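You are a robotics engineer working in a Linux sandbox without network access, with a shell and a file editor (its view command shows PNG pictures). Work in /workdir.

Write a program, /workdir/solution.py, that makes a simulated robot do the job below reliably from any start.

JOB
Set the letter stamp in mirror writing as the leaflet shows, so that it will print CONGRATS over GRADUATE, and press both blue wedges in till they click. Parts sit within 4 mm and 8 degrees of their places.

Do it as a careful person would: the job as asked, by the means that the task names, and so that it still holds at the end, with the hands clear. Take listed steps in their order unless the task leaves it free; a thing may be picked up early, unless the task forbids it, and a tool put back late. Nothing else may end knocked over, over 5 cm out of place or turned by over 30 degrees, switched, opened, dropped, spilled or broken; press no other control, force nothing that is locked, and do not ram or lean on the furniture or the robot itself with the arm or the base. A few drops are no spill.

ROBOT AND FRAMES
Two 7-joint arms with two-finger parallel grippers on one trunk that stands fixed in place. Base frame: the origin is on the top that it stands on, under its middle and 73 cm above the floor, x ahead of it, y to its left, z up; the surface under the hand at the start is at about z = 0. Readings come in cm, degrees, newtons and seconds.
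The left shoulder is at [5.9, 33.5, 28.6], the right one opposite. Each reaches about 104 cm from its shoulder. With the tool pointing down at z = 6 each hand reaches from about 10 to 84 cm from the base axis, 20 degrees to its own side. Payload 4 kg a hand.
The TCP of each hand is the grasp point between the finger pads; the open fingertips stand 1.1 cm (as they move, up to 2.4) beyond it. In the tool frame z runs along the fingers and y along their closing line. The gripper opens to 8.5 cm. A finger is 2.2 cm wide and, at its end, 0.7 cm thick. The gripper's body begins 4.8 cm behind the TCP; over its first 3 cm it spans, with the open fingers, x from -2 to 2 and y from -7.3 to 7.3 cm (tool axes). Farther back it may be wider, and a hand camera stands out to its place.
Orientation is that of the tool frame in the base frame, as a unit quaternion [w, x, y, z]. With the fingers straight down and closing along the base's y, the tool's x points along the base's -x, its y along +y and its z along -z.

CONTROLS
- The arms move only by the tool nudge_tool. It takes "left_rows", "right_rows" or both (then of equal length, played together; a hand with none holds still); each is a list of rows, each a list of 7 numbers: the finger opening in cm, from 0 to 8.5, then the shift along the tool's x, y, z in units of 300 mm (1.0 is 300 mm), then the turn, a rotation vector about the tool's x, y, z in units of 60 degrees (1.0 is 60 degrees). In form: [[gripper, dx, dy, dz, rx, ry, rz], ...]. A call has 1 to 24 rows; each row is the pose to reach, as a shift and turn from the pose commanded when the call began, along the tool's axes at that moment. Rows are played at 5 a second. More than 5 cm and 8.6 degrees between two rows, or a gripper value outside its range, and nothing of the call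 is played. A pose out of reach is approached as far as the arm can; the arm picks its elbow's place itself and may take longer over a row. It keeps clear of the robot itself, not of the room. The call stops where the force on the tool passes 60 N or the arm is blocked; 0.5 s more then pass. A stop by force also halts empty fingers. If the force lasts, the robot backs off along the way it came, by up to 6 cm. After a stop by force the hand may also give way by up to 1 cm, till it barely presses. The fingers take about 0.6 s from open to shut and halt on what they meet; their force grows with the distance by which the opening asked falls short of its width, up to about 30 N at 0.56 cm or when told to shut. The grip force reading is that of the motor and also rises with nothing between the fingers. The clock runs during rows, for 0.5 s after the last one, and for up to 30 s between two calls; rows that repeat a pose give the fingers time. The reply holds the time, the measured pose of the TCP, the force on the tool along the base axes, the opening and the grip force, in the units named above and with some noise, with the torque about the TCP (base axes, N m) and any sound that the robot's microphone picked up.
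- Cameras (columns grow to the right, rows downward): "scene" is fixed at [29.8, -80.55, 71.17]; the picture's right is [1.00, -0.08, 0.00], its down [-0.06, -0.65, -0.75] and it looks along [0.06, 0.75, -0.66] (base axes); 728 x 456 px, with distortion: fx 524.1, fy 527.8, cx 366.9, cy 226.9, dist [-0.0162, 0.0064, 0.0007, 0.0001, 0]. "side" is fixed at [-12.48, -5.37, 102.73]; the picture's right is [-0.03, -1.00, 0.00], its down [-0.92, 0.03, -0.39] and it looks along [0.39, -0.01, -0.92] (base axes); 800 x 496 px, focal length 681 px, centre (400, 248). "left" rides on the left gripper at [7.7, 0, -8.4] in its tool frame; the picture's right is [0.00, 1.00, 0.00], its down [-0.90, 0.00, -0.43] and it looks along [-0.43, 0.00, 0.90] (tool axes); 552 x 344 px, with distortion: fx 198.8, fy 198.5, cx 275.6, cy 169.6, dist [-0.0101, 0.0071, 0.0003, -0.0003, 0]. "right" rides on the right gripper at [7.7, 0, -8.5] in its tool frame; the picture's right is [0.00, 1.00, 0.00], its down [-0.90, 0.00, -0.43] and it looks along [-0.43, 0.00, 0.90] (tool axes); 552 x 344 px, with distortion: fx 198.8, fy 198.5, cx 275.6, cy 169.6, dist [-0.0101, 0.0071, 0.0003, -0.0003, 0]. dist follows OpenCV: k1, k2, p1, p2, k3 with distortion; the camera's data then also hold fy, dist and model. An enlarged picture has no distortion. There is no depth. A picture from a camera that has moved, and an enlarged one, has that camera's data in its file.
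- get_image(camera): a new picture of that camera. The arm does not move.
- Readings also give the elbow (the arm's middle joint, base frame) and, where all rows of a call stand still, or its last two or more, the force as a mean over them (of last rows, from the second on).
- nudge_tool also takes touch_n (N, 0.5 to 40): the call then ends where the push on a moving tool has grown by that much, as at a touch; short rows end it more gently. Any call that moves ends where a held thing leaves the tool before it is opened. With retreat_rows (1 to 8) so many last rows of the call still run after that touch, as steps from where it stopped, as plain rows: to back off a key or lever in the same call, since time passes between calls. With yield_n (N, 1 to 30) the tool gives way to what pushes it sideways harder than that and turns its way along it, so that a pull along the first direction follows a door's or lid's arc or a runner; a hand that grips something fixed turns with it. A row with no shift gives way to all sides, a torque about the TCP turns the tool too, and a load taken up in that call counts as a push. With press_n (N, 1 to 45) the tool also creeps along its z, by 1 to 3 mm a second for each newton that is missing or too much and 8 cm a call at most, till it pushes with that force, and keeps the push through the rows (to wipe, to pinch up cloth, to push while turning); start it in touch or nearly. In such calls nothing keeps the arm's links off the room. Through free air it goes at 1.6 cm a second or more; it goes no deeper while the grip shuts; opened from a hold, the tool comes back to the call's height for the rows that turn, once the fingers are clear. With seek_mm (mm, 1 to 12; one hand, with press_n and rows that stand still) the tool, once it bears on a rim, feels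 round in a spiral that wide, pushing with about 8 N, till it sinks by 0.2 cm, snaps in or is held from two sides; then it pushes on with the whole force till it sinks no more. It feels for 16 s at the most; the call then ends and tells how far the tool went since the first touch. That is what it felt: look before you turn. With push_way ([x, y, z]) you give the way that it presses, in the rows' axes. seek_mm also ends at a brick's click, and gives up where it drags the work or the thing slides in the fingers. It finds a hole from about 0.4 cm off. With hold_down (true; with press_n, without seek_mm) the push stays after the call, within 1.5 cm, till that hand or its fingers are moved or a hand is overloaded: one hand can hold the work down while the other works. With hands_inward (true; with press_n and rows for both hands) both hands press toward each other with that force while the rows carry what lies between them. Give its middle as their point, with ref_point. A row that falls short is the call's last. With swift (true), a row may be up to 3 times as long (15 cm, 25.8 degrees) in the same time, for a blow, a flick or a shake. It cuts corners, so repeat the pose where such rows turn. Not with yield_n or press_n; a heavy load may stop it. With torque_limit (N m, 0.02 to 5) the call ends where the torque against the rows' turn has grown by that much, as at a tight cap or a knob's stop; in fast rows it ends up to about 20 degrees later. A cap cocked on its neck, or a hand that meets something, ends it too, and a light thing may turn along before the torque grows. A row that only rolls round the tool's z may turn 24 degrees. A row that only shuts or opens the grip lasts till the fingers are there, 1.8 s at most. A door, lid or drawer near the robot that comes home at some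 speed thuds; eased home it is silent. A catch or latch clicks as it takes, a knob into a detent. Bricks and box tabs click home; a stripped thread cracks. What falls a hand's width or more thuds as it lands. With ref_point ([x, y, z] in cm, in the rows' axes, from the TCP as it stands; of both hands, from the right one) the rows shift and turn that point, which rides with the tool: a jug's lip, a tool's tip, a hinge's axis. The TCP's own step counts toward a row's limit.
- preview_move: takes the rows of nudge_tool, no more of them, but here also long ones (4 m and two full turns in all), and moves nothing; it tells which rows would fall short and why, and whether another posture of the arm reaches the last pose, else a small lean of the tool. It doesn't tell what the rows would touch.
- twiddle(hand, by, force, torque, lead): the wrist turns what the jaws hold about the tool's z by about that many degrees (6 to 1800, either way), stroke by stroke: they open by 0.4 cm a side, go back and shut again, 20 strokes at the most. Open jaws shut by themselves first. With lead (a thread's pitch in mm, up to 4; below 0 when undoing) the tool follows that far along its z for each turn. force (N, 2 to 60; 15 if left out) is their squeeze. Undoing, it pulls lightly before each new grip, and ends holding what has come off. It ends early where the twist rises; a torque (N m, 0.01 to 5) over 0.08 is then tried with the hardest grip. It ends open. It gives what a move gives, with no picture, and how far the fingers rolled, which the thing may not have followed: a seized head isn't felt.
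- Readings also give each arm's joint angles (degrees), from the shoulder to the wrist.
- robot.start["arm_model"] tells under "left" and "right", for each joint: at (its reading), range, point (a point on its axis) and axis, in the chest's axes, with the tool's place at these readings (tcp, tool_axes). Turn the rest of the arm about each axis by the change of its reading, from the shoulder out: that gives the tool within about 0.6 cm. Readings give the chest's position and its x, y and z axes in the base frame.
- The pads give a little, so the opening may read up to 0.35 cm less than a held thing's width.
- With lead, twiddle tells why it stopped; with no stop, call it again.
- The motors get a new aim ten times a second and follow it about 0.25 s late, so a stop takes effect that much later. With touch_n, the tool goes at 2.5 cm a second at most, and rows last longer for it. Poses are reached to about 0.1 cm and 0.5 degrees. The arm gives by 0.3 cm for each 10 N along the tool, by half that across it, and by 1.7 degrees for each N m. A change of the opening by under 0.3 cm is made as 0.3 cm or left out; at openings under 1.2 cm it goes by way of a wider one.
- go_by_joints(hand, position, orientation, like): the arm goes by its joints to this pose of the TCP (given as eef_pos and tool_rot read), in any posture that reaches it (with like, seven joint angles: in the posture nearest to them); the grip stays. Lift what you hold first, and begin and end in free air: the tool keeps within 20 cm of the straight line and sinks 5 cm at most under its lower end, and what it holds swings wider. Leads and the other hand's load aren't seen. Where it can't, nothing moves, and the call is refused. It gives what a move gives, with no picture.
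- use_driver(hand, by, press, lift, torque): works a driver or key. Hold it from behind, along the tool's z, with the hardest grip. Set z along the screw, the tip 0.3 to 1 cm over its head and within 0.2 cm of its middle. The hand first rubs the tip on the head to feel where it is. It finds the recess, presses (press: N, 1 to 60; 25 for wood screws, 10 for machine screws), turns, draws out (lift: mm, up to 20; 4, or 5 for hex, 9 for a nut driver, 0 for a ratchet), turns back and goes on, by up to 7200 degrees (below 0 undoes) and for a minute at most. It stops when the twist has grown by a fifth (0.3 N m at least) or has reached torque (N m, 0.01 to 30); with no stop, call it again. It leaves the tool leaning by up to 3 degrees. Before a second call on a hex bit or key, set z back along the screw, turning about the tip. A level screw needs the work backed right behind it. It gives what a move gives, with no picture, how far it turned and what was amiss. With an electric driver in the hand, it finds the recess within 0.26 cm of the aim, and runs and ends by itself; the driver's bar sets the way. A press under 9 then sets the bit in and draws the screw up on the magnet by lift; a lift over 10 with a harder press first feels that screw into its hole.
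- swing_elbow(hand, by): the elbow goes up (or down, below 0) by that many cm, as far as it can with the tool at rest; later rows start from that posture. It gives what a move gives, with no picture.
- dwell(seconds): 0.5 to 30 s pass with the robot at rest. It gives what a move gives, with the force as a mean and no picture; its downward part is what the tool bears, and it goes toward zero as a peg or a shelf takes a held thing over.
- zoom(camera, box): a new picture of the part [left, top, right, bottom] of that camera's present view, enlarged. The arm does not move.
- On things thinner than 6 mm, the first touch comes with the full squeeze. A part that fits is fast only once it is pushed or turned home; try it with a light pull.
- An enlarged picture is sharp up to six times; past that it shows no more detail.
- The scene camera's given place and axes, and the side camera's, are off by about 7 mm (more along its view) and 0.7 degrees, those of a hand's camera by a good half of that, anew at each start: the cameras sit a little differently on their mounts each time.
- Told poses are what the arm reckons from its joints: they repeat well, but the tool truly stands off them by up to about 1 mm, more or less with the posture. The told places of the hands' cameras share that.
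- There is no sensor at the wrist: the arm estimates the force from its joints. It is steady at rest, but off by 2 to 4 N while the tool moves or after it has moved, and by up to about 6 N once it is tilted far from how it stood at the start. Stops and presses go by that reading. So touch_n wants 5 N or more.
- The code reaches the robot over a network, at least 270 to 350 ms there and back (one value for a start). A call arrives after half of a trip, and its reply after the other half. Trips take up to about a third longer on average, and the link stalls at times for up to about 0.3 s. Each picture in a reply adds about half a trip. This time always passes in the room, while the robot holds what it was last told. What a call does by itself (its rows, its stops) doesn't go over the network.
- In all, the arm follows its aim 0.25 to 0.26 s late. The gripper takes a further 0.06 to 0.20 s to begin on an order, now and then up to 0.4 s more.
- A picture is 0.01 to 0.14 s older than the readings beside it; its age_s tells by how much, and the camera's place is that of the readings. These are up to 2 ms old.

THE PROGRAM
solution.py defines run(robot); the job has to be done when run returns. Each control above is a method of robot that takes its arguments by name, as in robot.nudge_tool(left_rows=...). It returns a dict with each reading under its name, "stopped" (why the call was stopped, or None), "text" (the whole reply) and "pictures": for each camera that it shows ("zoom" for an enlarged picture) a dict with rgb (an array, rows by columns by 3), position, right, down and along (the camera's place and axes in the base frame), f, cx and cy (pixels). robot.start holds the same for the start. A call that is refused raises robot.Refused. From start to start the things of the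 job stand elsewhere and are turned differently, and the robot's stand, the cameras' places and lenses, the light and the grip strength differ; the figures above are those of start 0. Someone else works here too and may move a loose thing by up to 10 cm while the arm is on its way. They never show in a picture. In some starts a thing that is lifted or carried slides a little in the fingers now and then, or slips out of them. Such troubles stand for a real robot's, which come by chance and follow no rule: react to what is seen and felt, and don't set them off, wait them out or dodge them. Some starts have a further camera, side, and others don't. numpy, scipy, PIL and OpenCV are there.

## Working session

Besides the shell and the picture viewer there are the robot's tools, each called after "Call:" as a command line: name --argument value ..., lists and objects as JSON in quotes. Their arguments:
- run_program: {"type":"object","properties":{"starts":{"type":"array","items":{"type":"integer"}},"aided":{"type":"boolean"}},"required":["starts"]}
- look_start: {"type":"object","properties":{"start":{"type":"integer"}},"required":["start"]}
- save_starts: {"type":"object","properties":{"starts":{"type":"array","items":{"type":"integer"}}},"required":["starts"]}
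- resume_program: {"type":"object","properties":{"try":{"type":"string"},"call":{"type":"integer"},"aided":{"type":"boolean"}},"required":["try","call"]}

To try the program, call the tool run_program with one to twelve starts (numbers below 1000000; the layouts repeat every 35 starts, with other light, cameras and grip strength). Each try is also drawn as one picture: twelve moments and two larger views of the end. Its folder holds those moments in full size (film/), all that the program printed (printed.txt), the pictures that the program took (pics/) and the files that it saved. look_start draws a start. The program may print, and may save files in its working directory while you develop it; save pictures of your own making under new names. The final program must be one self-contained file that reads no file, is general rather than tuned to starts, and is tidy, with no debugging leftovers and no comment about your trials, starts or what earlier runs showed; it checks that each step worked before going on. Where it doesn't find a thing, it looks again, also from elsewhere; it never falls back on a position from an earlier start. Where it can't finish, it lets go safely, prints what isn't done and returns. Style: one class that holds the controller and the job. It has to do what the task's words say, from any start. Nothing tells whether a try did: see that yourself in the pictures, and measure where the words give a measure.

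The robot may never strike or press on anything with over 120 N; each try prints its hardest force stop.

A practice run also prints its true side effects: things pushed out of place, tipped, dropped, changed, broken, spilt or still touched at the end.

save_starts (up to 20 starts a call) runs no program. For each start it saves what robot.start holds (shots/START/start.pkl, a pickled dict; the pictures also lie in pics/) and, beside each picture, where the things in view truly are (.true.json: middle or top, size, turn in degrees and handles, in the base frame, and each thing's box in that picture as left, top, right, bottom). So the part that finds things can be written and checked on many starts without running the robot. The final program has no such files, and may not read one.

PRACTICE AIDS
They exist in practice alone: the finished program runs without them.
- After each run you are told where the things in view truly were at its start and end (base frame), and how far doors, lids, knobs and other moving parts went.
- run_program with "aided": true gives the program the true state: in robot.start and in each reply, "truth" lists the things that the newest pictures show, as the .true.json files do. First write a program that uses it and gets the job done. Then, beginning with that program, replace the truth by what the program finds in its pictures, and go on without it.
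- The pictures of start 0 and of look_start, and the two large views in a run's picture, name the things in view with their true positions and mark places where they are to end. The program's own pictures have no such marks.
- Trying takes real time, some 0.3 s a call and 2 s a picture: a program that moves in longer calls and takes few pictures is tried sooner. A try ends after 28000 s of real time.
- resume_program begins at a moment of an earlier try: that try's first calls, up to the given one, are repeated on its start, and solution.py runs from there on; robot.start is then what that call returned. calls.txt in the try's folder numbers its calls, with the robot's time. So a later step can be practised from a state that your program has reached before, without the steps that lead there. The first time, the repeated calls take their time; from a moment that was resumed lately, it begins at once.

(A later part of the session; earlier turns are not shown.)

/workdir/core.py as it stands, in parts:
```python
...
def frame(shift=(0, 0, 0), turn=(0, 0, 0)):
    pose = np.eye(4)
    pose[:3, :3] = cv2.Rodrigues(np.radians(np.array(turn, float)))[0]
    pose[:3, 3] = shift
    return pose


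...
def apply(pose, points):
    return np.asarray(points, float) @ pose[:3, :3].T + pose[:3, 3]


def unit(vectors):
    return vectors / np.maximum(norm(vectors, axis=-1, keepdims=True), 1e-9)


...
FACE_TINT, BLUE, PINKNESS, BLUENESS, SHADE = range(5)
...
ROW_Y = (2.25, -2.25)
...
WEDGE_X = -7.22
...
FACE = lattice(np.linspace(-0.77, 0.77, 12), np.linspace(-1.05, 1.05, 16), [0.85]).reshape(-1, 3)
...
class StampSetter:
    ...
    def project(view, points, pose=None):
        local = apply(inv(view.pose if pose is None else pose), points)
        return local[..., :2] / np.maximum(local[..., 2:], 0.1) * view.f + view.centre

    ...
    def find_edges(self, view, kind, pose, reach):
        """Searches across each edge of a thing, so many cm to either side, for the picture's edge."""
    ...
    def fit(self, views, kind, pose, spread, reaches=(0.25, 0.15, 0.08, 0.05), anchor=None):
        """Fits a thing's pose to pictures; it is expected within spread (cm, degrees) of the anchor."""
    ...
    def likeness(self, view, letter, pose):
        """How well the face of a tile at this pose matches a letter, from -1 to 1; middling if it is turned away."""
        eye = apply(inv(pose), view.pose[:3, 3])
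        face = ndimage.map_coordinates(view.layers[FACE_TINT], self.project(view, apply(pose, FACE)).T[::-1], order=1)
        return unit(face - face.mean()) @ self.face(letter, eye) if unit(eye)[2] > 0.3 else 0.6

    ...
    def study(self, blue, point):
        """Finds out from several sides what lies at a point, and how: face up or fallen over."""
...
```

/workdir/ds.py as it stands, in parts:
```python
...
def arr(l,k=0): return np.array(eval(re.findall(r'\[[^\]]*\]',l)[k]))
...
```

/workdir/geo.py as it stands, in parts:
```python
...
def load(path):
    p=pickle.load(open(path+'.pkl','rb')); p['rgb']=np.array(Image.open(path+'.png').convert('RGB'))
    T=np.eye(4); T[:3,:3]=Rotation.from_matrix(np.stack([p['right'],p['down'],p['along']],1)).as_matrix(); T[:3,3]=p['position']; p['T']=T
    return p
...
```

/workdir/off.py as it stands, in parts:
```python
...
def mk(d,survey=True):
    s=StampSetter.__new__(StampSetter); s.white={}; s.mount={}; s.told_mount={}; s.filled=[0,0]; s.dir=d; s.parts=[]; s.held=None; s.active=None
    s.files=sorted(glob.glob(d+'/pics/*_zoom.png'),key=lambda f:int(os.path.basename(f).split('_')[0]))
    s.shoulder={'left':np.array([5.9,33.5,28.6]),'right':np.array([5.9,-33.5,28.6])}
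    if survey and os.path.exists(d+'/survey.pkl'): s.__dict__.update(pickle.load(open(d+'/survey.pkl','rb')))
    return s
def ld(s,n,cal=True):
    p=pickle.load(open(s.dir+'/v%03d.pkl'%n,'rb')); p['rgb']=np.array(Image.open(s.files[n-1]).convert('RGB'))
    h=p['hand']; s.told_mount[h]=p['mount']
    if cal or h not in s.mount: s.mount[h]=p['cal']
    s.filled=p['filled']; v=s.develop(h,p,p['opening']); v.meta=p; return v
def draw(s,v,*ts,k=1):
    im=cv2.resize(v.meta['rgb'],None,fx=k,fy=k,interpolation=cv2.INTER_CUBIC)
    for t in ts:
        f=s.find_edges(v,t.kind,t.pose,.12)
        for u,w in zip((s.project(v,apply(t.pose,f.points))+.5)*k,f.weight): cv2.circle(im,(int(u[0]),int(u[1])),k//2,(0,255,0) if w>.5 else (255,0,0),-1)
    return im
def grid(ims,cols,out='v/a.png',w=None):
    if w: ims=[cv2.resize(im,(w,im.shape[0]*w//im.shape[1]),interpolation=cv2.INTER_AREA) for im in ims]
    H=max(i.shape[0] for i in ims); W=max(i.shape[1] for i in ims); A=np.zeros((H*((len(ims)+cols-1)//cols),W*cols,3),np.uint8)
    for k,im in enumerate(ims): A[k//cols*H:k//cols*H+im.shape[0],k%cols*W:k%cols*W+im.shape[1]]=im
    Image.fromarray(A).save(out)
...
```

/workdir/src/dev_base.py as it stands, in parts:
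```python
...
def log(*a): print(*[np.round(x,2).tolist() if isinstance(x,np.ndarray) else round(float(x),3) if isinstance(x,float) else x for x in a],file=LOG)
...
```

Call:
run_program --starts '[3,11,12,26]' --aided true

```text
start 3: the program ran to its end; ended at 1342 s after 719 calls; force stops 0; side effects: none; picture: runs/019_start3/film.png
truly, at the start (base frame, cm): stamp holder middle [34.7, 3.5, 1.2], turned -90.0 degrees; letter c tile middle [19.3, 28.0, 0.9], turned 176.0 degrees; letter o tile middle [38.6, 25.4, 1.3], turned -121.0 degrees; letter n tile middle [42.6, 18.9, 1.3], turned -5.0 degrees; letter g tile middle [43.6, -5.5, 1.0], turned -171.0 degrees; letter r tile middle [43.9, -27.4, 1.1], turned -130.0 degrees; letter a tile middle [26.4, -12.8, 1.3], turned -1.0 degrees; letter t tile middle [27.2, -26.6, 1.3], turned -154.0 degrees; letter s tile middle [23.6, -5.2, 1.3], turned 128.0 degrees; letter g tile middle [39.8, -10.2, 1.3], turned 23.0 degrees; letter r tile middle [15.6, -8.6, 0.9], turned -117.0 degrees; letter a tile middle [8.8, -9.9, 0.9], turned 154.0 degrees; letter d tile middle [32.8, 35.8, 1.2], turned 157.0 degrees; letter u tile middle [21.3, 4.6, 1.3], turned 73.0 degrees; letter a tile middle [33.7, 18.6, 1.3], turned 136.0 degrees; letter t tile middle [21.7, 9.1, 1.3], turned 158.0 degrees
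truly, at the end (base frame, cm): stamp holder middle [34.7, 3.4, 1.2], turned -90.0 degrees; letter c tile middle [37.0, -3.7, 2.2], turned -90.0 degrees; letter o tile middle [37.0, -1.9, 2.2], turned -90.0 degrees; letter n tile middle [36.9, -0.1, 2.2], turned -90.0 degrees; letter g tile middle [37.0, 1.7, 2.2], turned -90.0 degrees; letter r tile middle [36.9, 3.5, 2.2], turned -90.0 degrees; letter a tile middle [26.5, -12.8, 1.3], turned 4.0 degrees; letter t tile middle [27.2, -26.6, 1.3], turned -154.0 degrees; letter s tile middle [37.0, 8.9, 2.2], turned 90.0 degrees; letter g tile middle [34.5, -14.6, 1.3], turned 139.0 degrees; letter r tile middle [24.2, -14.8, 1.3], turned 122.0 degrees; letter a tile middle [8.8, -9.9, 0.9], turned 154.0 degrees; letter d tile middle [32.8, 35.8, 1.2], turned 157.0 degrees; letter u tile middle [21.3, 4.6, 1.3], turned 73.0 degrees; letter a tile middle [37.0, 5.3, 2.2], turned -90.0 degrees; letter t tile middle [37.0, 7.1, 2.2], turned -90.0 degrees
535 the letter N did not get to its place
622 the letter N does not go into its slot
1016 the letter A is not where it was seen
quit

start 11: the program ran to its end; ended at 1369 s after 678 calls; force stops 0; side effects: none; picture: runs/019_start11/film.png
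truly, at the start (base frame, cm): stamp holder middle [34.7, 3.5, 1.2], turned -90.0 degrees; letter c tile middle [32.9, 34.0, 1.3], turned -53.0 degrees; letter o tile middle [44.0, 14.5, 1.1], turned 109.0 degrees; letter n tile middle [40.0, 31.7, 1.3], turned 71.0 degrees; letter g tile middle [35.7, -26.6, 1.3], turned -141.0 degrees; letter r tile middle [47.0, -12.7, 0.9], turned -29.0 degrees; letter a tile middle [17.4, -24.6, 0.9], turned -55.0 degrees; letter t tile middle [30.4, -19.1, 1.3], turned -42.0 degrees; letter s tile middle [13.9, -9.9, 0.9], turned 98.0 degrees; letter g tile middle [39.5, -9.8, 1.3], turned 144.0 degrees; letter r tile middle [27.7, -14.6, 1.3], turned -132.0 degrees; letter a tile middle [24.9, -4.0, 1.3], turned 41.0 degrees; letter d tile middle [29.7, 19.3, 1.3], turned 102.0 degrees; letter u tile middle [43.8, 10.4, 1.1], turned -51.0 degrees; letter a tile middle [25.8, 12.1, 1.3], turned -66.0 degrees; letter t tile middle [21.4, 4.1, 1.3], turned 30.0 degrees
truly, at the end (base frame, cm): stamp holder middle [34.7, 3.3, 1.2], turned -90.0 degrees; letter c tile middle [37.0, -3.8, 2.2], turned -90.0 degrees; letter o tile middle [36.9, -2.0, 2.2], turned -90.0 degrees; letter n tile middle [37.0, -0.2, 2.2], turned 90.0 degrees; letter g tile middle [37.0, 1.6, 2.2], turned -90.0 degrees; letter r tile middle [36.9, 3.4, 2.2], turned -90.0 degrees; letter a tile middle [17.9, -25.9, 0.9], turned -63.0 degrees; letter t tile middle [36.9, 7.0, 2.2], turned -90.0 degrees; letter s tile middle [36.9, 8.8, 2.2], turned 90.0 degrees; letter g tile middle [21.9, 18.0, 1.3], turned -1.0 degrees; letter r tile middle [11.0, -18.5, 1.2], turned -9.0 degrees; letter a tile middle [24.9, -4.0, 1.3], turned 41.0 degrees; letter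 d tile middle [29.7, 19.3, 1.3], turned 102.0 degrees; letter u tile middle [43.9, 10.3, 1.1], turned -50.0 degrees; letter a tile middle [36.9, 5.2, 2.2], turned -90.0 degrees; letter t tile middle [21.4, 4.1, 1.3], turned 30.0 degrees
546 the letter O is not where it was seen
quit

start 12: the program ran to its end; ended at 1275 s after 592 calls; force stops 0; side effects: none; picture: runs/019_start12/film.png
truly, at the start (base frame, cm): stamp holder middle [42.7, 13.8, 1.2], turned -175.0 degrees; letter c tile middle [43.2, 28.5, 1.1], turned -32.0 degrees; letter o tile middle [42.6, 23.7, 1.3], turned 147.0 degrees; letter n tile middle [26.4, 21.8, 1.3], turned -29.0 degrees; letter g tile middle [45.4, -7.2, 0.9], turned -159.0 degrees; letter r tile middle [42.0, 2.7, 1.3], turned -21.0 degrees; letter a tile middle [24.0, -2.4, 1.3], turned -40.0 degrees; letter t tile middle [10.1, -4.4, 0.9], turned 149.0 degrees; letter s tile middle [16.5, 2.4, 0.9], turned 30.0 degrees; letter g tile middle [40.7, -18.1, 1.3], turned 121.0 degrees; letter r tile middle [9.2, 0.3, 0.9], turned 64.0 degrees; letter a tile middle [24.5, 5.6, 1.3], turned 104.0 degrees; letter d tile middle [30.3, 37.1, 1.3], turned 114.0 degrees; letter u tile middle [20.9, 33.8, 1.3], turned 77.0 degrees; letter a tile middle [34.4, 43.1, 1.3], turned 85.0 degrees; letter t tile middle [27.2, 41.6, 1.3], turned 129.0 degrees
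truly, at the end (base frame, cm): stamp holder middle [42.9, 13.7, 1.1], turned -175.0 degrees; letter c tile middle [36.0, 10.9, 2.4], turned -175.0 degrees; letter o tile middle [37.8, 11.0, 2.4], turned -175.0 degrees; letter n tile middle [39.6, 11.1, 2.3], turned -175.0 degrees; letter g tile middle [45.4, -7.2, 0.9], turned -159.0 degrees; letter r tile middle [43.2, 11.4, 2.1], turned -175.0 degrees; letter a tile middle [24.0, -2.4, 1.3], turned -40.0 degrees; letter t tile middle [46.8, 11.8, 2.0], turned -175.0 degrees; letter s tile middle [48.6, 11.9, 1.9], turned -175.0 degrees; letter g tile middle [41.4, 11.3, 2.2], turned -175.0 degrees; letter a tile middle [25.3, 8.7, 1.3], turned 136.0 degrees; letter d tile middle [30.3, 37.1, 1.3], turned 114.0 degrees; letter u tile middle [20.9, 33.8, 1.3], turned 77.0 degrees; letter a tile middle [45.0, 11.6, 2.1], turned -175.0 degrees; letter t tile middle [27.2, 41.6, 1.3], turned 129.0 degrees; letter e tile middle [19.3, 30.0, 0.9], turned 98.0 degrees
305 the letter O did not stay between the fingers
350 the letter O did not get to its place
quit

start 26: the program ran to its end; ended at 1074 s after 531 calls; force stops 0; side effects: none; picture: runs/019_start26/film.png
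truly, at the start (base frame, cm): stamp holder middle [33.6, 15.9, 1.2], turned 7.0 degrees; letter c tile middle [16.2, 16.6, 1.3], turned 62.0 degrees; letter o tile middle [39.4, 6.7, 0.9], turned 107.0 degrees; letter n tile middle [20.3, -3.6, 1.3], turned -37.0 degrees; letter g tile middle [38.0, -28.0, 1.2], turned 147.0 degrees; letter r tile middle [32.2, -24.4, 1.3], turned 47.0 degrees; letter a tile middle [15.8, -23.2, 1.3], turned 146.0 degrees; letter t tile middle [6.7, -13.6, 0.9], turned -117.0 degrees; letter s tile middle [21.3, -15.6, 1.3], turned 112.0 degrees; letter g tile middle [41.6, -18.1, 0.9], turned 51.0 degrees; letter r tile middle [8.1, -23.9, 0.9], turned 41.0 degrees; letter a tile middle [15.1, -10.6, 1.1], turned -165.0 degrees; letter d tile middle [16.5, 26.5, 1.3], turned 60.0 degrees; letter u tile middle [38.5, 0.3, 1.1], turned -167.0 degrees; letter a tile middle [38.3, 26.5, 1.1], turned 123.0 degrees; letter t tile middle [33.7, 24.6, 1.3], turned 80.0 degrees
truly, at the end (base frame, cm): stamp holder middle [33.8, 15.8, 1.2], turned 7.0 degrees; letter c tile middle [40.6, 18.9, 2.2], turned 7.0 degrees; letter o tile middle [38.8, 18.6, 2.2], turned -173.0 degrees; letter n tile middle [37.0, 18.4, 2.2], turned 7.0 degrees; letter g tile middle [38.0, -28.1, 1.2], turned 147.0 degrees; letter r tile middle [33.4, 18.0, 2.2], turned 7.0 degrees; letter a tile middle [31.6, 3.3, 1.3], turned -92.0 degrees; letter t tile middle [6.7, -13.6, 0.9], turned -117.0 degrees; letter s tile middle [28.0, 17.4, 2.2], turned -173.0 degrees; letter g tile middle [35.2, 18.2, 2.2], turned 7.0 degrees; letter r tile middle [8.1, -23.9, 0.9], turned 41.0 degrees; letter a tile middle [31.6, 17.8, 2.2], turned 7.0 degrees; letter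 d tile middle [16.6, 26.5, 1.3], turned 60.0 degrees; letter u tile middle [38.6, 0.3, 1.1], turned -169.0 degrees; letter a tile middle [38.5, 26.4, 1.1], turned 123.0 degrees; letter t tile middle [29.8, 17.6, 2.2], turned 7.0 degrees
quit
```

```bash
cd /workdir && cat > lg.py <<'E'
import sys,re
for d in sys.argv[1:]:
    print('==',d); out=''
    for l in open(d+'/log.txt'):
        w=l.split()
        if not w: continue
        if w[0]=='DROP': out+='\nDROP %s %s:'%(w[1],w[2])
        elif w[0]=='TROUBLE' and 'dropped' not in l: out+=' !%s!'%' '.join(w[1:-2]).replace('the letter ','')
        elif w[0]=='STUDIED':
            L=eval(l[8:l.index(')]')+2].replace('np.float64','')); L.sort(reverse=True); b=L[0]; alt=[x for x in L if x[1]!=b[1] and (x[1]%5==0 or b[1]%5==0 or (x[1]-b[1])%2)]
            out+=' study(%s r%d %.2f%s z%s)'%(l[l.index(')]')+3:].split()[0],b[1],b[0],'/%.2f'%alt[0][0] if alt else '',re.findall(r'\] \w+ \[[^,]*, [^,]*, ([^,]*),',l)[0])
        elif w[0]=='PLAN' and w[1]=='RELAY': out+=' relay(%s%s)'%(w[3],'' if '[0.0, 0.0, 0.0]' in l[l.index('rest'):].replace('-0.0','0.0') else ' roll')
        elif w[0]=='INSPECTED': out+=' [%s]'%''.join(w[1:4])
        elif w[0]=='is_set' and w[1]=='True': out+=' '+w[2][0]
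        elif w[0]=='PRESSED': out+=' PRESSED'
    print(out)
E
python3 lg.py runs/019*; grep "^holder\|^seat .* wedge\|press_n\|^cal" runs/019_start12/log.txt | tail -22 | cut -c1-150
```

```text
== runs/019_start11

DROP C table: [0[0,0]] study(C r5 0.80/0.52 z1.36) relay(C roll) study(C r3 0.70/0.55 z1.29) relay(C roll) study(C r0 0.92/0.76 z1.08) C
DROP O table: [1[1,0]] study(O r5 0.78/0.54 z0.98) relay(O roll) study(O r3 0.71/0.55 z1.29) relay(O roll) study(O r5 0.79/0.50 z1.36) relay(O roll) study(O r3 0.69/0.53 z1.26) relay(O roll) !O is not where it was seen! [1[1,0]] study(O r3 0.72/0.55 z1.25) relay(O roll) study(O r0 0.91/0.78 z1.09) O
DROP N table: [2[2,0]] study(N r3 0.63 z0.98) relay(N roll) study(N r0 0.87/0.78 z1.1) N
DROP G holder: study(G r3 0.71/0.60 z2.47) [3[3,0]] relay(G roll) study(G r3 0.71/0.56 z1.21) G
DROP R table: [4[4,0]] study(R r2 0.78 z1.19) R
DROP A holder: study(A r4 0.72 z2.6) [5[5,0]] relay(A roll) study(A r0 0.83/0.76 z1.14) A T S
DROP wedge table: [8[8,0]] study(wedge r3 0.73/0.72 z1.16) study(A r0 0.87/0.75 z0.71) w [9[9,0]] PRESSED
== runs/019_start12

DROP C table: [0[0,0]] study(C r3 0.79/0.65 z1.2) relay(C roll) study(C r0 0.90/0.76 z1.01) C
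DROP O table: [1[1,0]] !O did not stay between the fingers! [1[1,0]] !O did not get to its place! [1[1,0]] O
DROP N table: [2[2,0]] study(N r4 0.67/0.52 z1.52) relay(N roll) study(N r0 0.77/0.66 z1.01) N
DROP G holder: study(G r0 0.74/0.62 z2.18) [3[3,0]] G
DROP R table: [4[4,0]] R
DROP A holder: study(A r1 0.56/0.49 z2.09) [5[5,0]] relay(A roll) study(A r0 0.77/0.66 z1.0) A relay(T) T S
DROP wedge table: [8[8,0]] study(wedge r4 0.72 z1.08) relay(wedge roll) study(wedge r0 0.83/0.63 z0.98) w [9[9,0]] PRESSED
== runs/019_start26

DROP C table: [0[0,0]] study(C r2 0.71/0.45 z1.53) relay(C roll) study(C r0 0.95/0.79 z1.04) C
DROP O table: [1[1,0]] O
DROP N table: [2[2,0]] study(N r3 0.68/0.56 z1.26) relay(N roll) study(N r0 0.83/0.72 z1.03) N
DROP G holder: study(G r3 0.64 z2.12) [3[3,0]] relay(G roll) study(G r0 0.87/0.71 z1.04) G
DROP R table: [4[4,0]] R
DROP A holder: study(A r4 0.68 z2.37) [5[5,0]] relay(A roll) study(A r5 0.79/0.53 z1.41) A T S
DROP wedge table: [8[8,0]] study(wedge r5 0.76/0.66 z1.03) w [9[9,0]] PRESSED
== runs/019_start3

DROP C table: [0[0,0]] study(C r2 0.72 z1.71) relay(C roll) study(C r0 0.83/0.68 z1.23) C
DROP O table: [1[1,0]] study(O r4 0.64 z1.72) relay(O roll) study(O r0 0.92/0.80 z1.23) O
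DROP N table: [2[2,0]] study(N r5 0.70/0.48 z1.51) relay(N roll) study(N r3 0.70/0.55 z1.4) relay(N roll) !N did not get to its place! [2[2,0]] !N does not go into its slot! [2[2,0]] N
DROP G holder: study(G r4 0.71 z2.54) [3[3,0]] relay(G roll) study(G r5 0.79/0.49 z1.48) G
DROP R table: [4[4,0]] study(R r1 0.76/0.58 z1.18) relay(R) R
DROP A holder: study(A r3 0.71 z2.42) [5[5,0]] relay(A roll) !A is not where it was seen! study(A r3 0.68 z2.57) [5[5,0]] relay(A roll) study(A r0 0.85/0.72 z1.15) A T S
DROP wedge table: [8[8,0]] study(wedge r0 0.96/0.66 z0.97) w [9[9,0]] PRESSED
holder True [0.03, 0.06, 0.0, 0.11, -0.18, -0.07] 0.975 1.0
holder True [-0.07, -0.01, 0.03, 0.02, -0.21, -0.03] 1.0 0.749
holder True [-0.02, 0.12, 0.01, -0.08, 0.19, -0.09] 1.0 1.0
holder True [-0.03, 0.11, -0.01, 0.1, -0.08, -0.02] 1.0 1.0
holder True [-0.0, -0.11, 0.03, 0.16, -0.18, 0.04] 1.0 0.719
holder True [0.0, -0.02, -0.01, -0.22, 0.27, -0.04] 0.978 1.0
holder True [0.1, -0.14, -0.03, 0.01, -0.11, 0.18] 0.966 1.0
holder True [-0.05, 0.06, 0.03, -0.05, -0.09, 0.0] 1.0 0.658
holder True [-0.03, 0.01, 0.0, -0.02, 0.01, -0.08] 1.0 0.49
holder True [0.01, -0.01, -0.02, 0.05, -0.03, -0.09] 0.979 0.336
holder True [0.04, -0.06, -0.05, -0.17, 0.25, 0.02] 1.0 1.0
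holder True [0.01, -0.0, 0.04, -0.12, 0.01, -0.11] 0.923 0.788
holder True [-0.07, 0.08, 0.06, 0.03, 0.05, 0.08] 1.0 0.227
holder True [0.0, 0.03, -0.02, -0.12, -0.44, 0.18] 1.0 1.0
seat True wedge [0.08, -0.04, -0.27] 0.534
play left 6 True t 1207.6 at [50.5, 12.12, 5.02] err [-0.03, -0.08, 0.33, -0.01, -0.27, 0.22] F [-5.2, 2.3, 12.7] w 0.0 None {'press_n': 12} [52.0, 50
play left 6 True t 1209.7 at [50.52, 12.12, 5.01] err [-0.03, -0.06, 0.34, -0.01, -0.27, 0.22] F [-7.4, 3.1, 20.5] w 0.0 None {'press_n': 20} [52.0, 5
play left 6 True t 1211.8 at [50.54, 12.12, 5.01] err [-0.03, -0.04, 0.34, -0.09, -0.35, 0.22] F [-8.2, 3.7, 27.9] w 0.0 None {'press_n': 28} [52.0, 5
play left 6 True t 1213.8 at [50.56, 12.14, 5.0] err [-0.01, -0.02, 0.35, -0.09, -0.35, 0.22] F [-10.5, 4.5, 36.0] w 0.0 None {'press_n': 36} [52.0, 5
play left 6 True t 1216.0 at [50.61, 12.14, 4.99] err [-0.02, 0.03, 0.36, -0.17, -0.44, 0.06] F [-12.9, 5.3, 44.0] w 0.0 None {'press_n': 44} [52.0, 5
play left 6 True t 1257.5 at [50.98, 12.21, 4.89] err [0.0, -0.02, 0.45, 0.07, -0.26, -0.04] F [-2.9, 4.0, 12.4] w 0.0 None {'press_n': 12} [172.0, -5
play left 6 True t 1259.6 at [50.98, 12.22, 4.8] err [0.0, -0.03, 0.54, 0.07, -0.26, 0.08] F [-5.3, 4.8, 19.9] w 0.0 None {'press_n': 20} heard: snap 
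```

```bash
cd /workdir && grep -B1 -A0 "'touch_n': 7" runs/019_start12/log.txt | grep "touch_n" | awk '{print $4,$6,$8,$9,$10,$20,$21,$22}' ; n=$(grep -n "press_n" runs/019_start12/log.txt | head -1 | cut -d: -f1); sed -n "$((n-4)),$((n-1))p;$((n+5)),$((n+16))p" runs/019_start12/log.txt | cut -c1-175; for r in runs/019_start{3,11,26}; do grep press_n $r/log.txt | awk '{print $10,$20,$21,$22,$27,$28,$29}' | tr '\n' ' '; echo; done; grep -n "STUDY\|^view" runs/019_start11/log.txt | grep -A3 STUDY | awk '{printf "%s ", ($1 ~ /STUDY/) ? "\n" : $2}' | head -24 | tr '\n' '|'
```

```text
False 260.5 [36.8, 10.98, 4.41] 0.5, 1.5] w
False 385.8 [38.49, 11.1, 4.51] 0.1, 2.3] w
False 536.1 [40.11, 11.27, 4.54] 0.8, -0.1] w
False 630.5 [42.43, 11.47, 4.61] 1.0, 0.2] w
False 720.8 [43.94, 11.48, 4.57] 2.1, 3.2] w
False 888.0 [45.54, 11.74, 4.39] 1.2, -0.4] w
False 937.2 [46.87, 11.84, 4.4] 0.7, 1.4] w
False 970.9 [48.41, 12.01, 4.43] 1.6, 0.8] w
True 1184.4 [48.84, 12.06, 4.35] -0.6, -0.7] w
INSPECTED 9 [9, 0] []
play left 23 True t 1201.5 at [50.61, 12.05, 9.84] err [-0.06, -0.01, 0.01, 0.21, 0.31, -0.1] F [-0.6, 1.9, -0.6] w 0.0 None  [54.0, 46.0, 50.0, 94.0, -39.0, 60.0, -88.0]
play left 2 True t 1202.8 at [50.62, 12.1, 9.85] err [0.01, 0.0, -0.01, 0.14, 0.21, 0.09] F [-0.5, 2.5, -1.5] w 0.0 None 
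play left 3 True t 1205.5 at [50.56, 12.19, 5.34] err [0.04, -0.02, 0.01, 0.29, 0.23, 0.06] F [0.2, 3.2, -0.6] w 0.0 None {'touch_n': 10}
play left 10 False t 1218.8 at [50.59, 12.21, 5.24] err [0.03, 0.03, 2.61, -0.1, -0.03, 0.06] F [-0.2, 1.3, -2.9] w 0.0 None  [52.0, 50.0, 46.0, 97.0, -43.0, 53.0, -84.0]
play left 3 True t 1220.3 at [50.61, 12.17, 9.93] err [0.06, -0.0, -0.08, 0.22, -0.02, 0.06] F [0.3, 2.1, -4.1] w 0.0 None 
play left 40 True t 1231.3 at [22.02, 57.9, 25.05] err [0.03, 0.1, -0.05, -0.24, -0.34, -0.14] F [-1.2, 1.8, -1.6] w 0.0 None  [68.0, -61.0, 58.0, 116.0, 49.0, 101.0, -14.0]
play right 23 False t 1237.9 at [43.13, 2.8, 15.37] err [-8.57, -8.31, -5.54, 0.3, -0.25, 1.77] F [-0.8, 1.1, 1.8] w 0.0 None  [14.0, 87.0, -117.0, 84.0, -91.0, -117.0, 175.0]
play right 20 True t 1242.9 at [22.07, -58.0, 25.0] err [0.07, 0.0, 0.0, 0.23, 0.01, 0.14] F [1.3, 1.7, 0.3] w 0.0 None  [-104.0, 68.0, -125.0, 114.0, -127.0, -109.0, 159.0]
play left 29 True t 1251.5 at [50.94, 12.18, 9.76] err [-0.07, -0.04, 0.08, 0.08, -0.37, -0.15] F [-0.7, 3.2, -2.7] w 0.0 None  [170.0, -52.0, 122.0, 94.0, 49.0, 64.0, -68.0]
play left 2 True t 1252.7 at [50.92, 12.16, 9.81] err [-0.07, -0.01, 0.01, -0.07, 0.01, 0.01] F [0.5, 2.4, -2.3] w 0.0 None 
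play left 3 True t 1255.4 at [50.96, 12.17, 5.34] err [-0.02, 0.01, 0.0, -0.04, -0.26, -0.04] F [0.3, 1.1, -0.6] w 0.0 None {'touch_n': 10}
play left 6 True t 1257.5 at [50.98, 12.21, 4.89] err [0.0, -0.02, 0.45, 0.07, -0.26, -0.04] F [-2.9, 4.0, 12.4] w 0.0 None {'press_n': 12} [172.0, -57.0, 125.0, 96.0, 53.0, 5
play left 6 True t 1259.6 at [50.98, 12.22, 4.8] err [0.0, -0.03, 0.54, 0.07, -0.26, 0.08] F [-5.3, 4.8, 19.9] w 0.0 None {'press_n': 20} heard: snap [172.0, -57.0, 125.0, 96.
play left 10 False t 1262.5 at [50.93, 12.23, 6.28] err [-0.04, -0.03, 1.56, -0.05, -0.15, -0.04] F [0.3, 1.4, -3.0] w 0.0 None  [171.0, -55.0, 124.0, 96.0, 52.0, 60.0, -70.0]
play left 2 True t 1263.8 at [51.02, 12.09, 9.82] err [-0.0, 0.06, 0.02, -0.05, -0.15, -0.04] F [1.2, 1.3, -2.9] w 0.0 None 


5.18] -0.4, 11.9] w [50.0, 25.0, 14.0, 5.07] -0.8, 18.2] w heard: snap [50.0, 
| 49 50 51  | 53 54 55  | 57 58 59  | 68 69 70  | 72 73 74  | 76 77 78  | 80 81 82  | 87 88 89  | 91 92 93  | 102 103 104  | 106 107 108  | 115 116 117  | 120 121 122  | 132 133 134  | 141 142 143  | 147 148 149  | 168 169 170 | 171 172 173 
```

```bash
cd /workdir && cat > pr.py <<'E'
from ds import *
for d in sys.argv[1:]:
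    s=mk(d,False); n=0; out=[]; prev=False
    for l in open(d+'/log.txt'):
        w=l.split()
        if not w: continue
        if w[0]=='view': n=int(w[1])
        if w[0]=='FILL': row=int(w[1])
        if 'press_n' in l or 'heard' in l:
            H=pickle.load(open(d+'/v%03d.pkl'%n,'rb'))['holder']; p=apply(inv(H@frame((WEDGE_X,ROW_Y[row],.14+.72+2.4))),arr(l))
            f=re.findall(r"(press_n|touch_n)': (\d+)",l); f=f[0][0][0]+f[0][1] if f else '-'
            out.append(('' if prev else '| x%.2f y%.2f '%tuple(p[:2]))+'%s:%.2f%s'%(f,p[2],'*'+re.findall(r'heard: (\w+)',l)[0] if 'heard' in l else ''))
        prev='press_n' in l
    print(d[5:],' '.join(out))
E
python3 pr.py runs/015_start{1,5,8,9,10,13} runs/019*
```

```text
015_start1 | x-0.91 y0.06 p12:-0.00*snap
015_start5 | x-0.92 y0.02 p12:-0.04*snap | x-0.86 y-0.04 p12:-0.08*snap
015_start8 | x-0.91 y0.05 p12:0.11 p20:0.00*snap | x-0.98 y0.06 p12:0.14 p20:0.03*snap
015_start9 | x-0.90 y-0.09 p12:-0.04 p20:-0.17*snap | x-0.93 y-0.03 p12:0.07 p20:-0.02*snap
015_start10 | x-0.85 y-0.03 p12:-0.05 p20:-0.17*snap | x-1.16 y0.02 p12:0.04*snap
015_start13 | x-0.79 y0.02 p12:-0.07*snap | x-0.93 y-0.02 p12:-0.00*snap
019_start11 | x-0.47 y-0.07 t7:-0.83*snap
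019_start12 | x-0.44 y0.04 p12:-0.01 p20:-0.02 p28:-0.02 p36:-0.03 p44:-0.04 | x-0.93 y-0.01 p12:-0.14 p20:-0.23*snap
019_start26 | x-0.46 y-0.01 p12:0.10 p20:-0.01*snap
019_start3 | x-0.29 y-0.02 t7:-0.79*snap
```

```bash
cd /workdir && cat > t7.py <<'E'
from off import *
s=mk('runs/019_start11'); ims=[]
for n in (68,69,70,72,73,74,76,77,78,80,81,82):
    v=ld(s,n); ims.append(v.meta['rgb'][52:292,156:396])
grid(ims,6,w=200)
E
python3 t7.py; grep "STUDIED O\|STUDIED.* O \|RELAY" runs/019_start11/log.txt | sed -n '3,11p' | sed 's/STUDIED.*)\]/STUDIED/' | cut -c1-210
```

```text
STUDIED O [18.68, -16.81, 0.98, -8.49, -178.77, -0.26] s0.78 v1.00 22s
PLAN RELAY left O [18.68, -16.81, 0.98, -8.49, -178.77, -0.26] s0.78 v1.00 cost 0.695 grip [-0.74, -0.0, -2.47, 175.73, 0.0, -38.96] open 3.3 slack 0 rest [0.0, 110.0, 0.0] 14.9s
STUDIED O [33.97, -11.39, 1.29, -68.53, -70.11, -66.88] s0.71 v1.00 22s
PLAN RELAY left O [33.97, -11.39, 1.29, -68.53, -70.11, -66.88] s0.71 v1.00 cost 1.105 grip [2.47, 0.0, 1.19, -96.71, -0.0, -151.81] open 3.3 slack 0 rest [31.26, 0.0, 177.27] 17.2s
STUDIED O [36.43, -17.94, 1.36, -0.39, -179.35, 0.38] s0.79 v1.00 29s
PLAN RELAY left O [36.43, -17.94, 1.36, -0.39, -179.35, 0.38] s0.79 v1.00 cost 0.883 grip [-0.9, -0.0, -2.47, 178.46, 0.0, -23.49] open 3.3 slack 0 rest [0.0, 110.0, 0.0] 18.3s
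STUDIED O [33.99, -11.35, 1.26, -70.35, 69.63, 71.03] s0.69 v1.00 26s
PLAN RELAY left O [33.99, -11.35, 1.26, -70.35, 69.63, 71.03] s0.69 v1.00 cost 1.156 grip [-2.22, 0.0, 1.2, 0.0, -45.0, 0.0] open 3.3 slack 0 rest [0.0, 20.0, 0.0] 18.4s
STUDIED O [33.98, -11.34, 1.25, 67.66, 69.34, -69.22] s0.72 v1.00 23s
```

View /workdir/v/a.png

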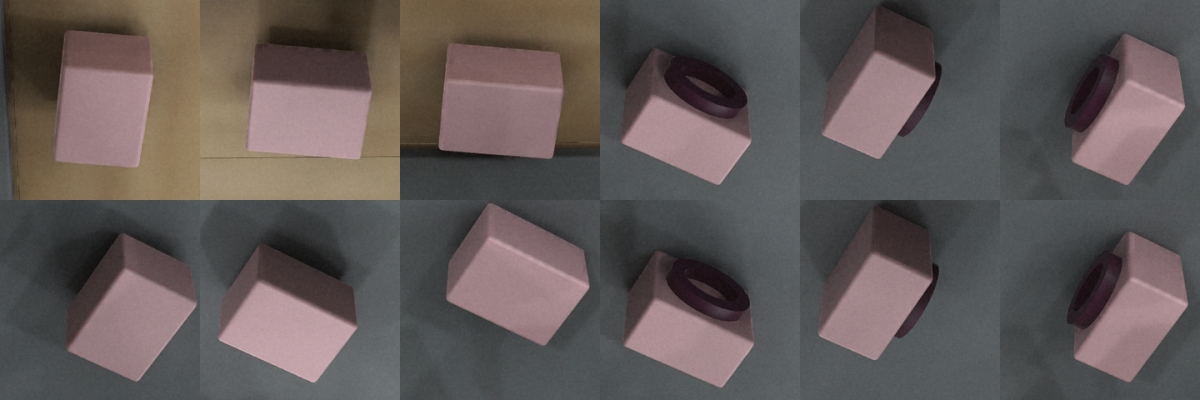

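```bash
cd /workdir && cat > seg.py <<'E'
import sys,re
def short(l):
    l=re.sub(r' err \[([^,]*), ([^,]*), ([^,]*),[^\]]*\]',r' e(\1,\2,\3)',l); l=re.sub(r' \[(-?\d+\.0, ){6}-?\d+\.0\]$','',l)
    return l.replace('play ','').replace(' None','').replace(', ',',').replace('True ','').replace("{'touch_n': ",'{')[:150]
d,pat,k,a,b=sys.argv[1:6]
L=open('runs/'+d+'/log.txt').read().split('\n')
i=[i for i,l in enumerate(L) if re.search(pat,l)][int(k)]
for l in L[i-int(a):i+int(b)+1]: print(short(l))
E
python3 seg.py 019_start11 "RELAY left O" 1 0 12; python3 seg.py 019_start11 "RELAY left O" 3 0 6;  python3 seg.py 019_start11 "heard" 0 7 6; python3 seg.py 019_start3 "TROUBLE.*N did not" 0 7 0;  python3 seg.py 019_start3 "TROUBLE.*N does not" 0 22 0
```

```text
PLAN RELAY left O [33.97,-11.39,1.29,-68.53,-70.11,-66.88] s0.71 v1.00 cost 1.105 grip [2.47,0.0,1.19,-96.71,-0.0,-151.81] open 3.3 slack 0 rest [31.2
left 12 t 438.5 at [33.97,-8.0,8.24] e(-0.02,-0.03,-0.01) F [-1.0,-0.9,1.8] w 3.31 
view 75 left f 978.4
left 2 t 441.1 at [33.9,-9.38,5.56] e(0.04,0.07,0.01) F [0.4,-0.8,1.2] w 3.31 {10}
left 4 t 442.7 at [34.0,-10.19,3.7] e(-0.02,-0.04,0.04) F [1.2,-0.8,1.0] w 3.31 {10}
left 2 t 444.3 at [34.01,-10.18,3.74] e(-0.02,-0.05,-0.0) F [1.2,-0.9,1.4] w 2.4 
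left 4 t 446.0 at [33.98,-8.03,8.25] e(-0.01,-0.01,-0.01) F [1.1,-1.7,-0.2] w 2.4 
left 19 t 450.7 at [35.18,-18.0,6.56] e(-0.04,0.0,0.03) F [0.4,0.7,0.7] w 2.4 
left 2 t 452.3 at [35.17,-17.98,4.51] e(-0.01,0.02,0.05) F [0.2,0.0,1.5] w 2.4 {10}
left 7 False t 454.4 at [35.14,-18.05,3.58] e(-0.75,-0.05,-0.73) F [-0.9,1.6,2.4] w 2.4 stopped in row 6 (left hand): the force on the tool changed by
left 2 t 455.9 at [35.16,-18.03,3.57] e(-0.01,0.02,0.02) F [-0.5,1.9,1.8] w 3.29 
left 4 t 457.5 at [30.6,-17.96,8.09] e(0.02,0.09,-0.03) F [-0.1,1.6,2.0] w 3.29 
STUDY False [37.01,-18.05,1.63] {'O': 1}
PLAN RELAY left O [33.99,-11.35,1.26,-70.35,69.63,71.03] s0.69 v1.00 cost 1.156 grip [-2.22,0.0,1.2,0.0,-45.0,0.0] open 3.3 slack 0 rest [0.0,20.0,0.0
left 14 t 546.0 at [33.96,-5.55,7.95] e(-0.02,-0.02,0.01) F [2.2,-1.5,2.4] w 3.29 
view 83 left f 1053.9
TROUBLE the letter O is not where it was seen t 546.0
INSPECT [1,0]
left 17 t 550.7 at [28.71,3.58,13.88] e(-0.03,-0.02,-0.03) F [-0.3,0.1,-1.1] w 8.47 
view 84 left f 451.9
left 10 t 1346.3 at [36.95,11.25,7.0] e(-0.01,0.03,0.07) F [0.2,-0.9,-0.4] w 2.4 
view 175 left f 1053.9
grip wedge [0.04,-0.05,-0.0,-0.03,-1.64,-0.25] tight 1.0 loose 1.0 [-0.06,-0.0,-0.14,-0.12,-3.09,-0.29]
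view 176 left f 199.3
holder [0.07,-0.07,-0.13,-0.06,0.05,0.05] 0.939 0.587
left 1 t 1348.8 at [36.97,11.18,6.21] e(-0.05,0.0,0.05) F [-0.3,-2.3,0.3] w 2.4 
left 1 t 1349.9 at [36.9,11.13,5.31] e(0.0,0.07,0.05) F [0.0,-0.7,0.6] w 2.4 
left 8 False t 1352.2 at [36.91,11.25,4.41] e(-0.13,0.05,-0.52) F [0.9,1.6,-1.3] w 2.4 stopped in row 7 (left hand): the force on the tool changed by 
left 1 t 1353.2 at [36.91,11.11,4.47] e(0.02,0.01,0.04) F [-2.0,1.0,-3.2] w 2.4 
left 2 t 1355.1 at [36.97,11.08,4.5] e(0.05,-0.05,0.01) F [-1.8,-0.3,1.6] w 3.0 
left 3 t 1356.5 at [36.97,10.9,9.06] e(0.09,-0.03,-0.05) F [-1.6,-0.2,-2.4] w 3.0 
view 177 left f 1130.5
is_set wedge [0.12,0.06,0.34] 0.705
DONE wedge 39.269
right 19 t 525.7 at [25.02,19.88,8.33] e(-0.04,-0.06,-0.02) F [-0.2,0.3,-0.4] w 3.28 
view 86 right f 1053.9
right 2 t 528.2 at [25.19,21.26,5.66] e(0.01,0.04,-0.03) F [-0.9,-0.7,-0.6] w 3.28 {10}
right 4 t 529.8 at [25.15,22.16,3.87] e(0.02,0.02,-0.03) F [0.3,0.5,-0.1] w 3.28 {10}
right 2 t 531.2 at [25.14,22.15,3.84] e(-0.01,0.01,-0.01) F [0.2,0.5,-0.1] w 2.4 
right 4 t 532.8 at [25.14,19.91,8.33] e(-0.0,-0.05,0.01) F [-0.1,-0.8,-0.9] w 2.4 
right 22 False t 535.5 at [29.59,22.57,7.55] e(-2.06,6.25,0.67) F [-0.3,-2.0,-0.3] w 0.0 stopped in row 10 (right hand): the held thing left the tool;
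TROUBLE the letter N did not get to its place t 535.5
view 99 right f 199.3
holder [0.0,0.0,0.0,0.0,0.03,-0.02] 1.0 0.752
right 1 t 606.4 at [37.25,0.82,6.4] e(-0.03,0.02,0.05) F [0.4,-0.4,1.0] w 2.16 
right 1 t 607.4 at [37.19,0.8,5.52] e(-0.04,-0.04,0.03) F [0.6,-0.1,0.1] w 2.16 
right 8 False t 608.9 at [37.23,0.83,5.5] e(0.02,-0.01,-1.42) F [0.7,-0.4,-0.1] w 2.16 stopped in row 4 (right hand): the force on the tool changed by
right 1 t 609.9 at [37.26,0.05,7.18] e(0.02,-0.05,-0.03) F [0.1,-1.2,-0.1] w 2.16 
view 100 right f 1178.2
grip N [0.0,0.02,-0.01,0.1,-0.44,-0.83] tight 0.609 loose 0.627 [0.18,0.15,-0.35,1.15,0.93,-0.09]
view 101 right f 199.3
holder [0.0,-0.0,0.0,0.03,0.01,0.02] 1.0 0.756
right 1 t 612.5 at [37.39,0.84,6.4] e(0.01,-0.03,0.07) F [-1.7,-0.6,1.4] w 2.16 
right 1 t 613.5 at [37.37,0.82,5.54] e(-0.0,-0.05,0.03) F [0.0,-0.4,1.9] w 2.16 
right 8 False t 615.0 at [37.41,0.83,5.53] e(0.05,-0.02,-1.44) F [0.2,0.4,2.5] w 2.16 stopped in row 3 (right hand): the force on the tool changed by 
right 1 t 616.1 at [37.24,0.04,7.15] e(0.02,-0.05,0.01) F [0.8,0.8,-0.5] w 2.16 
view 102 right f 1185.4
grip N [0.01,0.01,-0.01,0.04,-0.18,0.12] tight 0.629 loose 0.642 [0.2,0.17,-0.27,0.67,1.15,0.52]
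view 103 right f 199.3
holder [-0.02,0.02,0.02,0.02,-0.01,0.01] 1.0 0.756
right 1 t 618.8 at [37.15,0.84,6.44] e(-0.01,-0.0,0.05) F [-0.2,-0.7,-0.3] w 2.16 
right 1 t 619.8 at [37.1,0.88,5.54] e(0.04,-0.06,0.05) F [-0.2,0.5,1.3] w 2.16 
right 8 False t 621.4 at [37.15,0.88,5.49] e(0.09,-0.02,-1.38) F [0.0,-1.3,1.3] w 2.16 stopped in row 4 (right hand): the force on the tool changed by
right 1 t 622.4 at [37.33,-0.03,7.16] e(-0.07,0.02,0.0) F [-0.3,0.0,1.0] w 2.16 
TROUBLE the letter N does not go into its slot t 622.4
```

```bash
cd /workdir && cat runs/01[4569]_*/log.txt | grep -B1 "^view" | grep "^play" | grep -o " w [0-9.]*" | sort | uniq -c | awk '$3>1.2 && $3<2.62 {printf "%s:%s ",$3,$1}'; echo; cat > t7.py <<'E'
from off import *
s=mk('runs/019_start3'); ims=[ld(s,n).meta['rgb'] for n in (89,90,91,102)]
s=mk('runs/019_start11'); vs=[ld(s,n) for n in (72,73,74)]
P=frame([33.97,-11.39,1.29],[-68.53,-70.11,-66.88])
for pose in (P,P@frame(turn=(180,0,0))):
    t=s.fit(vs,'O',pose,np.repeat((.5,6),3)); print(t.score)
    for v in vs:
        eye=apply(inv(t.pose),v.pose[:3,3]); F=[ndimage.map_coordinates(v.layers[FACE_TINT], s.project(v, apply(t.pose, FACE*(1,1,k))).T[::-1], order=1) for k in (1,-.85)]
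        print(unit(eye).round(2),'sup %.2f like %.2f'%(s.find_edges(v,'O',t.pose,.12).support,s.likeness(v,'O',t.pose)),[f.std().round(1) for f in F])
    ims+=[draw(s,v,t) for v in vs[:2]]
grid(ims,4,w=320)
E
python3 t7.py; python3 seg.py 019_start3 "TROUBLE.*N did not" 0 0 32 | grep -v "^right\|^left\|^seat"
```

```text
1.87:1 2.16:5 2.27:4 2.28:6 2.29:1 2.31:1 2.33:1 2.36:1 2.39:35 2.4:223 2.41:67 2.42:4 2.45:1 
0.7096414588917498
[ 0.79  0.27 -0.55] sup 0.77 like 0.60 [np.float32(28.8), np.float32(45.9)]
[0.82 0.51 0.25] sup 0.92 like 0.60 [np.float32(32.6), np.float32(18.1)]
[ 0.78 -0.53 -0.32] sup 0.77 like 0.60 [np.float32(48.8), np.float32(40.1)]
0.6476377904100935
[ 0.78 -0.28  0.56] sup 0.79 like 0.65 [np.float32(40.7), np.float32(11.6)]
[ 0.82 -0.52 -0.24] sup 0.92 like 0.60 [np.float32(48.3), np.float32(13.8)]
[0.78 0.52 0.34] sup 0.62 like 0.31 [np.float32(26.3), np.float32(16.2)]
TROUBLE the letter N did not get to its place t 535.5
INSPECT [2,0]
view 87 right f 481.5
holder [-0.05,0.05,-0.1,-0.02,0.17,-0.03] 1.0 1.0
INSPECTED 2 [2,0] []
STOCK {'N': 1}
view 88 right f 199.3
holder [0.06,-0.04,0.09,0.06,-0.26,-0.03] 1.0 1.0
view 89 left f 199.3
holder [-0.17,-0.16,-0.09,-0.01,-0.07,0.27] 1.0 0.388
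view 90 left f 1185.5
identify N [16.89,29.75,0.65,-0.86,-0.35,21.84] s0.90 v1.00
STOCKED {} AAADEGGNRRSTTUww
FILL 0 N t 555.9
PLAN direct right N [16.89,29.75,0.65,-0.86,-0.35,21.84] s0.90 v1.00 cost 0.401 grip [-0.3,0.0,2.53,0.0,-0.0,0.0] open 3.3 slack 0 rest [0.0,0.0,0.0] 
view 91 right f 1014.8
identify N [17.15,29.63,0.89,-0.29,0.9,21.28] s0.88 v1.00
view 92 right f 1191.9
```

View /workdir/v/a.png

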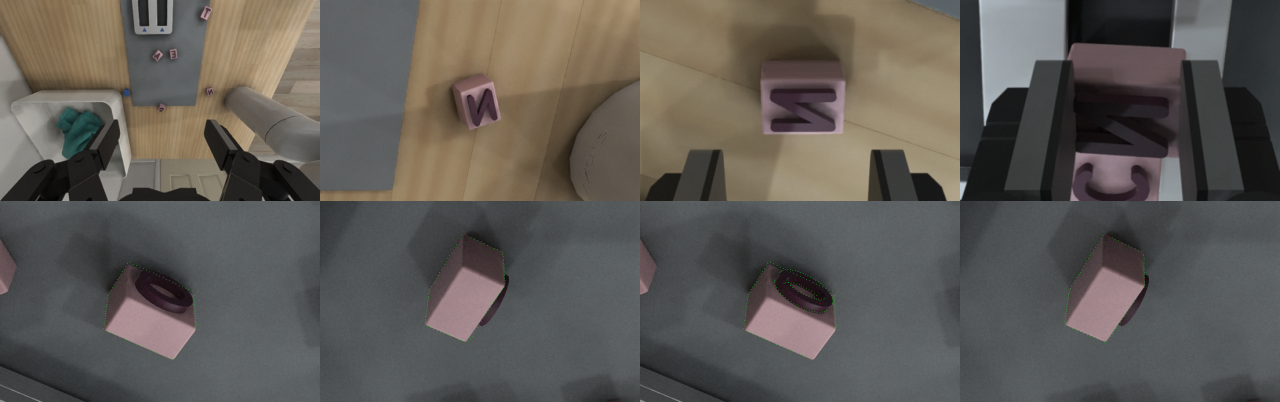

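```bash
cd /workdir && python3 - <<'E'
import glob,re
for d in sorted(glob.glob('runs/01[4569]_*')):
    L=open(d+'/log.txt').read().split('\n'); last=None; out=[]
    for i,l in enumerate(L):
        if l.startswith('PLAN'): last=i; seen=False
        m=re.search(r' w ([\d.]+)',l)
        if l.startswith('grip') and not seen:
            seen=True; w=float(re.findall(r' w ([\d.]+)',L[i-2])[0])
            if abs(w-2.4)>.025:
                ws=[re.findall(r' w ([\d.]+)',x)[0] for x in L[last:i] if x.startswith('play')][-4:]
                nxt=next(x for x in L[i:] if x.startswith(('is_set','TROUBLE')))
                print(d[5:],ws,re.findall(r'grip (\[[^\]]*\])',L[last])[0],l[5:60],'->',nxt[:45], sum(x.startswith('grip') for x in L[i:L.index(nxt,i)]))
E
```

```text
015_start9 ['3.28', '2.4', '2.4', '2.16'] [-0.3, 0.0, 2.53, 0.0, -0.0, 0.0] R [-0.18, 0.09, -0.05, -1.61, -2.22, 2.04] tight 0.625  -> is_set True R [-0.1, -0.02, 0.02, 0.18, 0.09, 2
019_start12 ['3.28', '2.45', '2.45', '2.45'] [0.24, 0.0, 2.65, 0.0, 24.0, 0.0] wedge [0.38, -0.01, -0.66, -0.18, -25.95, 1.23] tight 0 -> is_set True wedge [-0.3, -0.01, 0.42] 0.486 1
```

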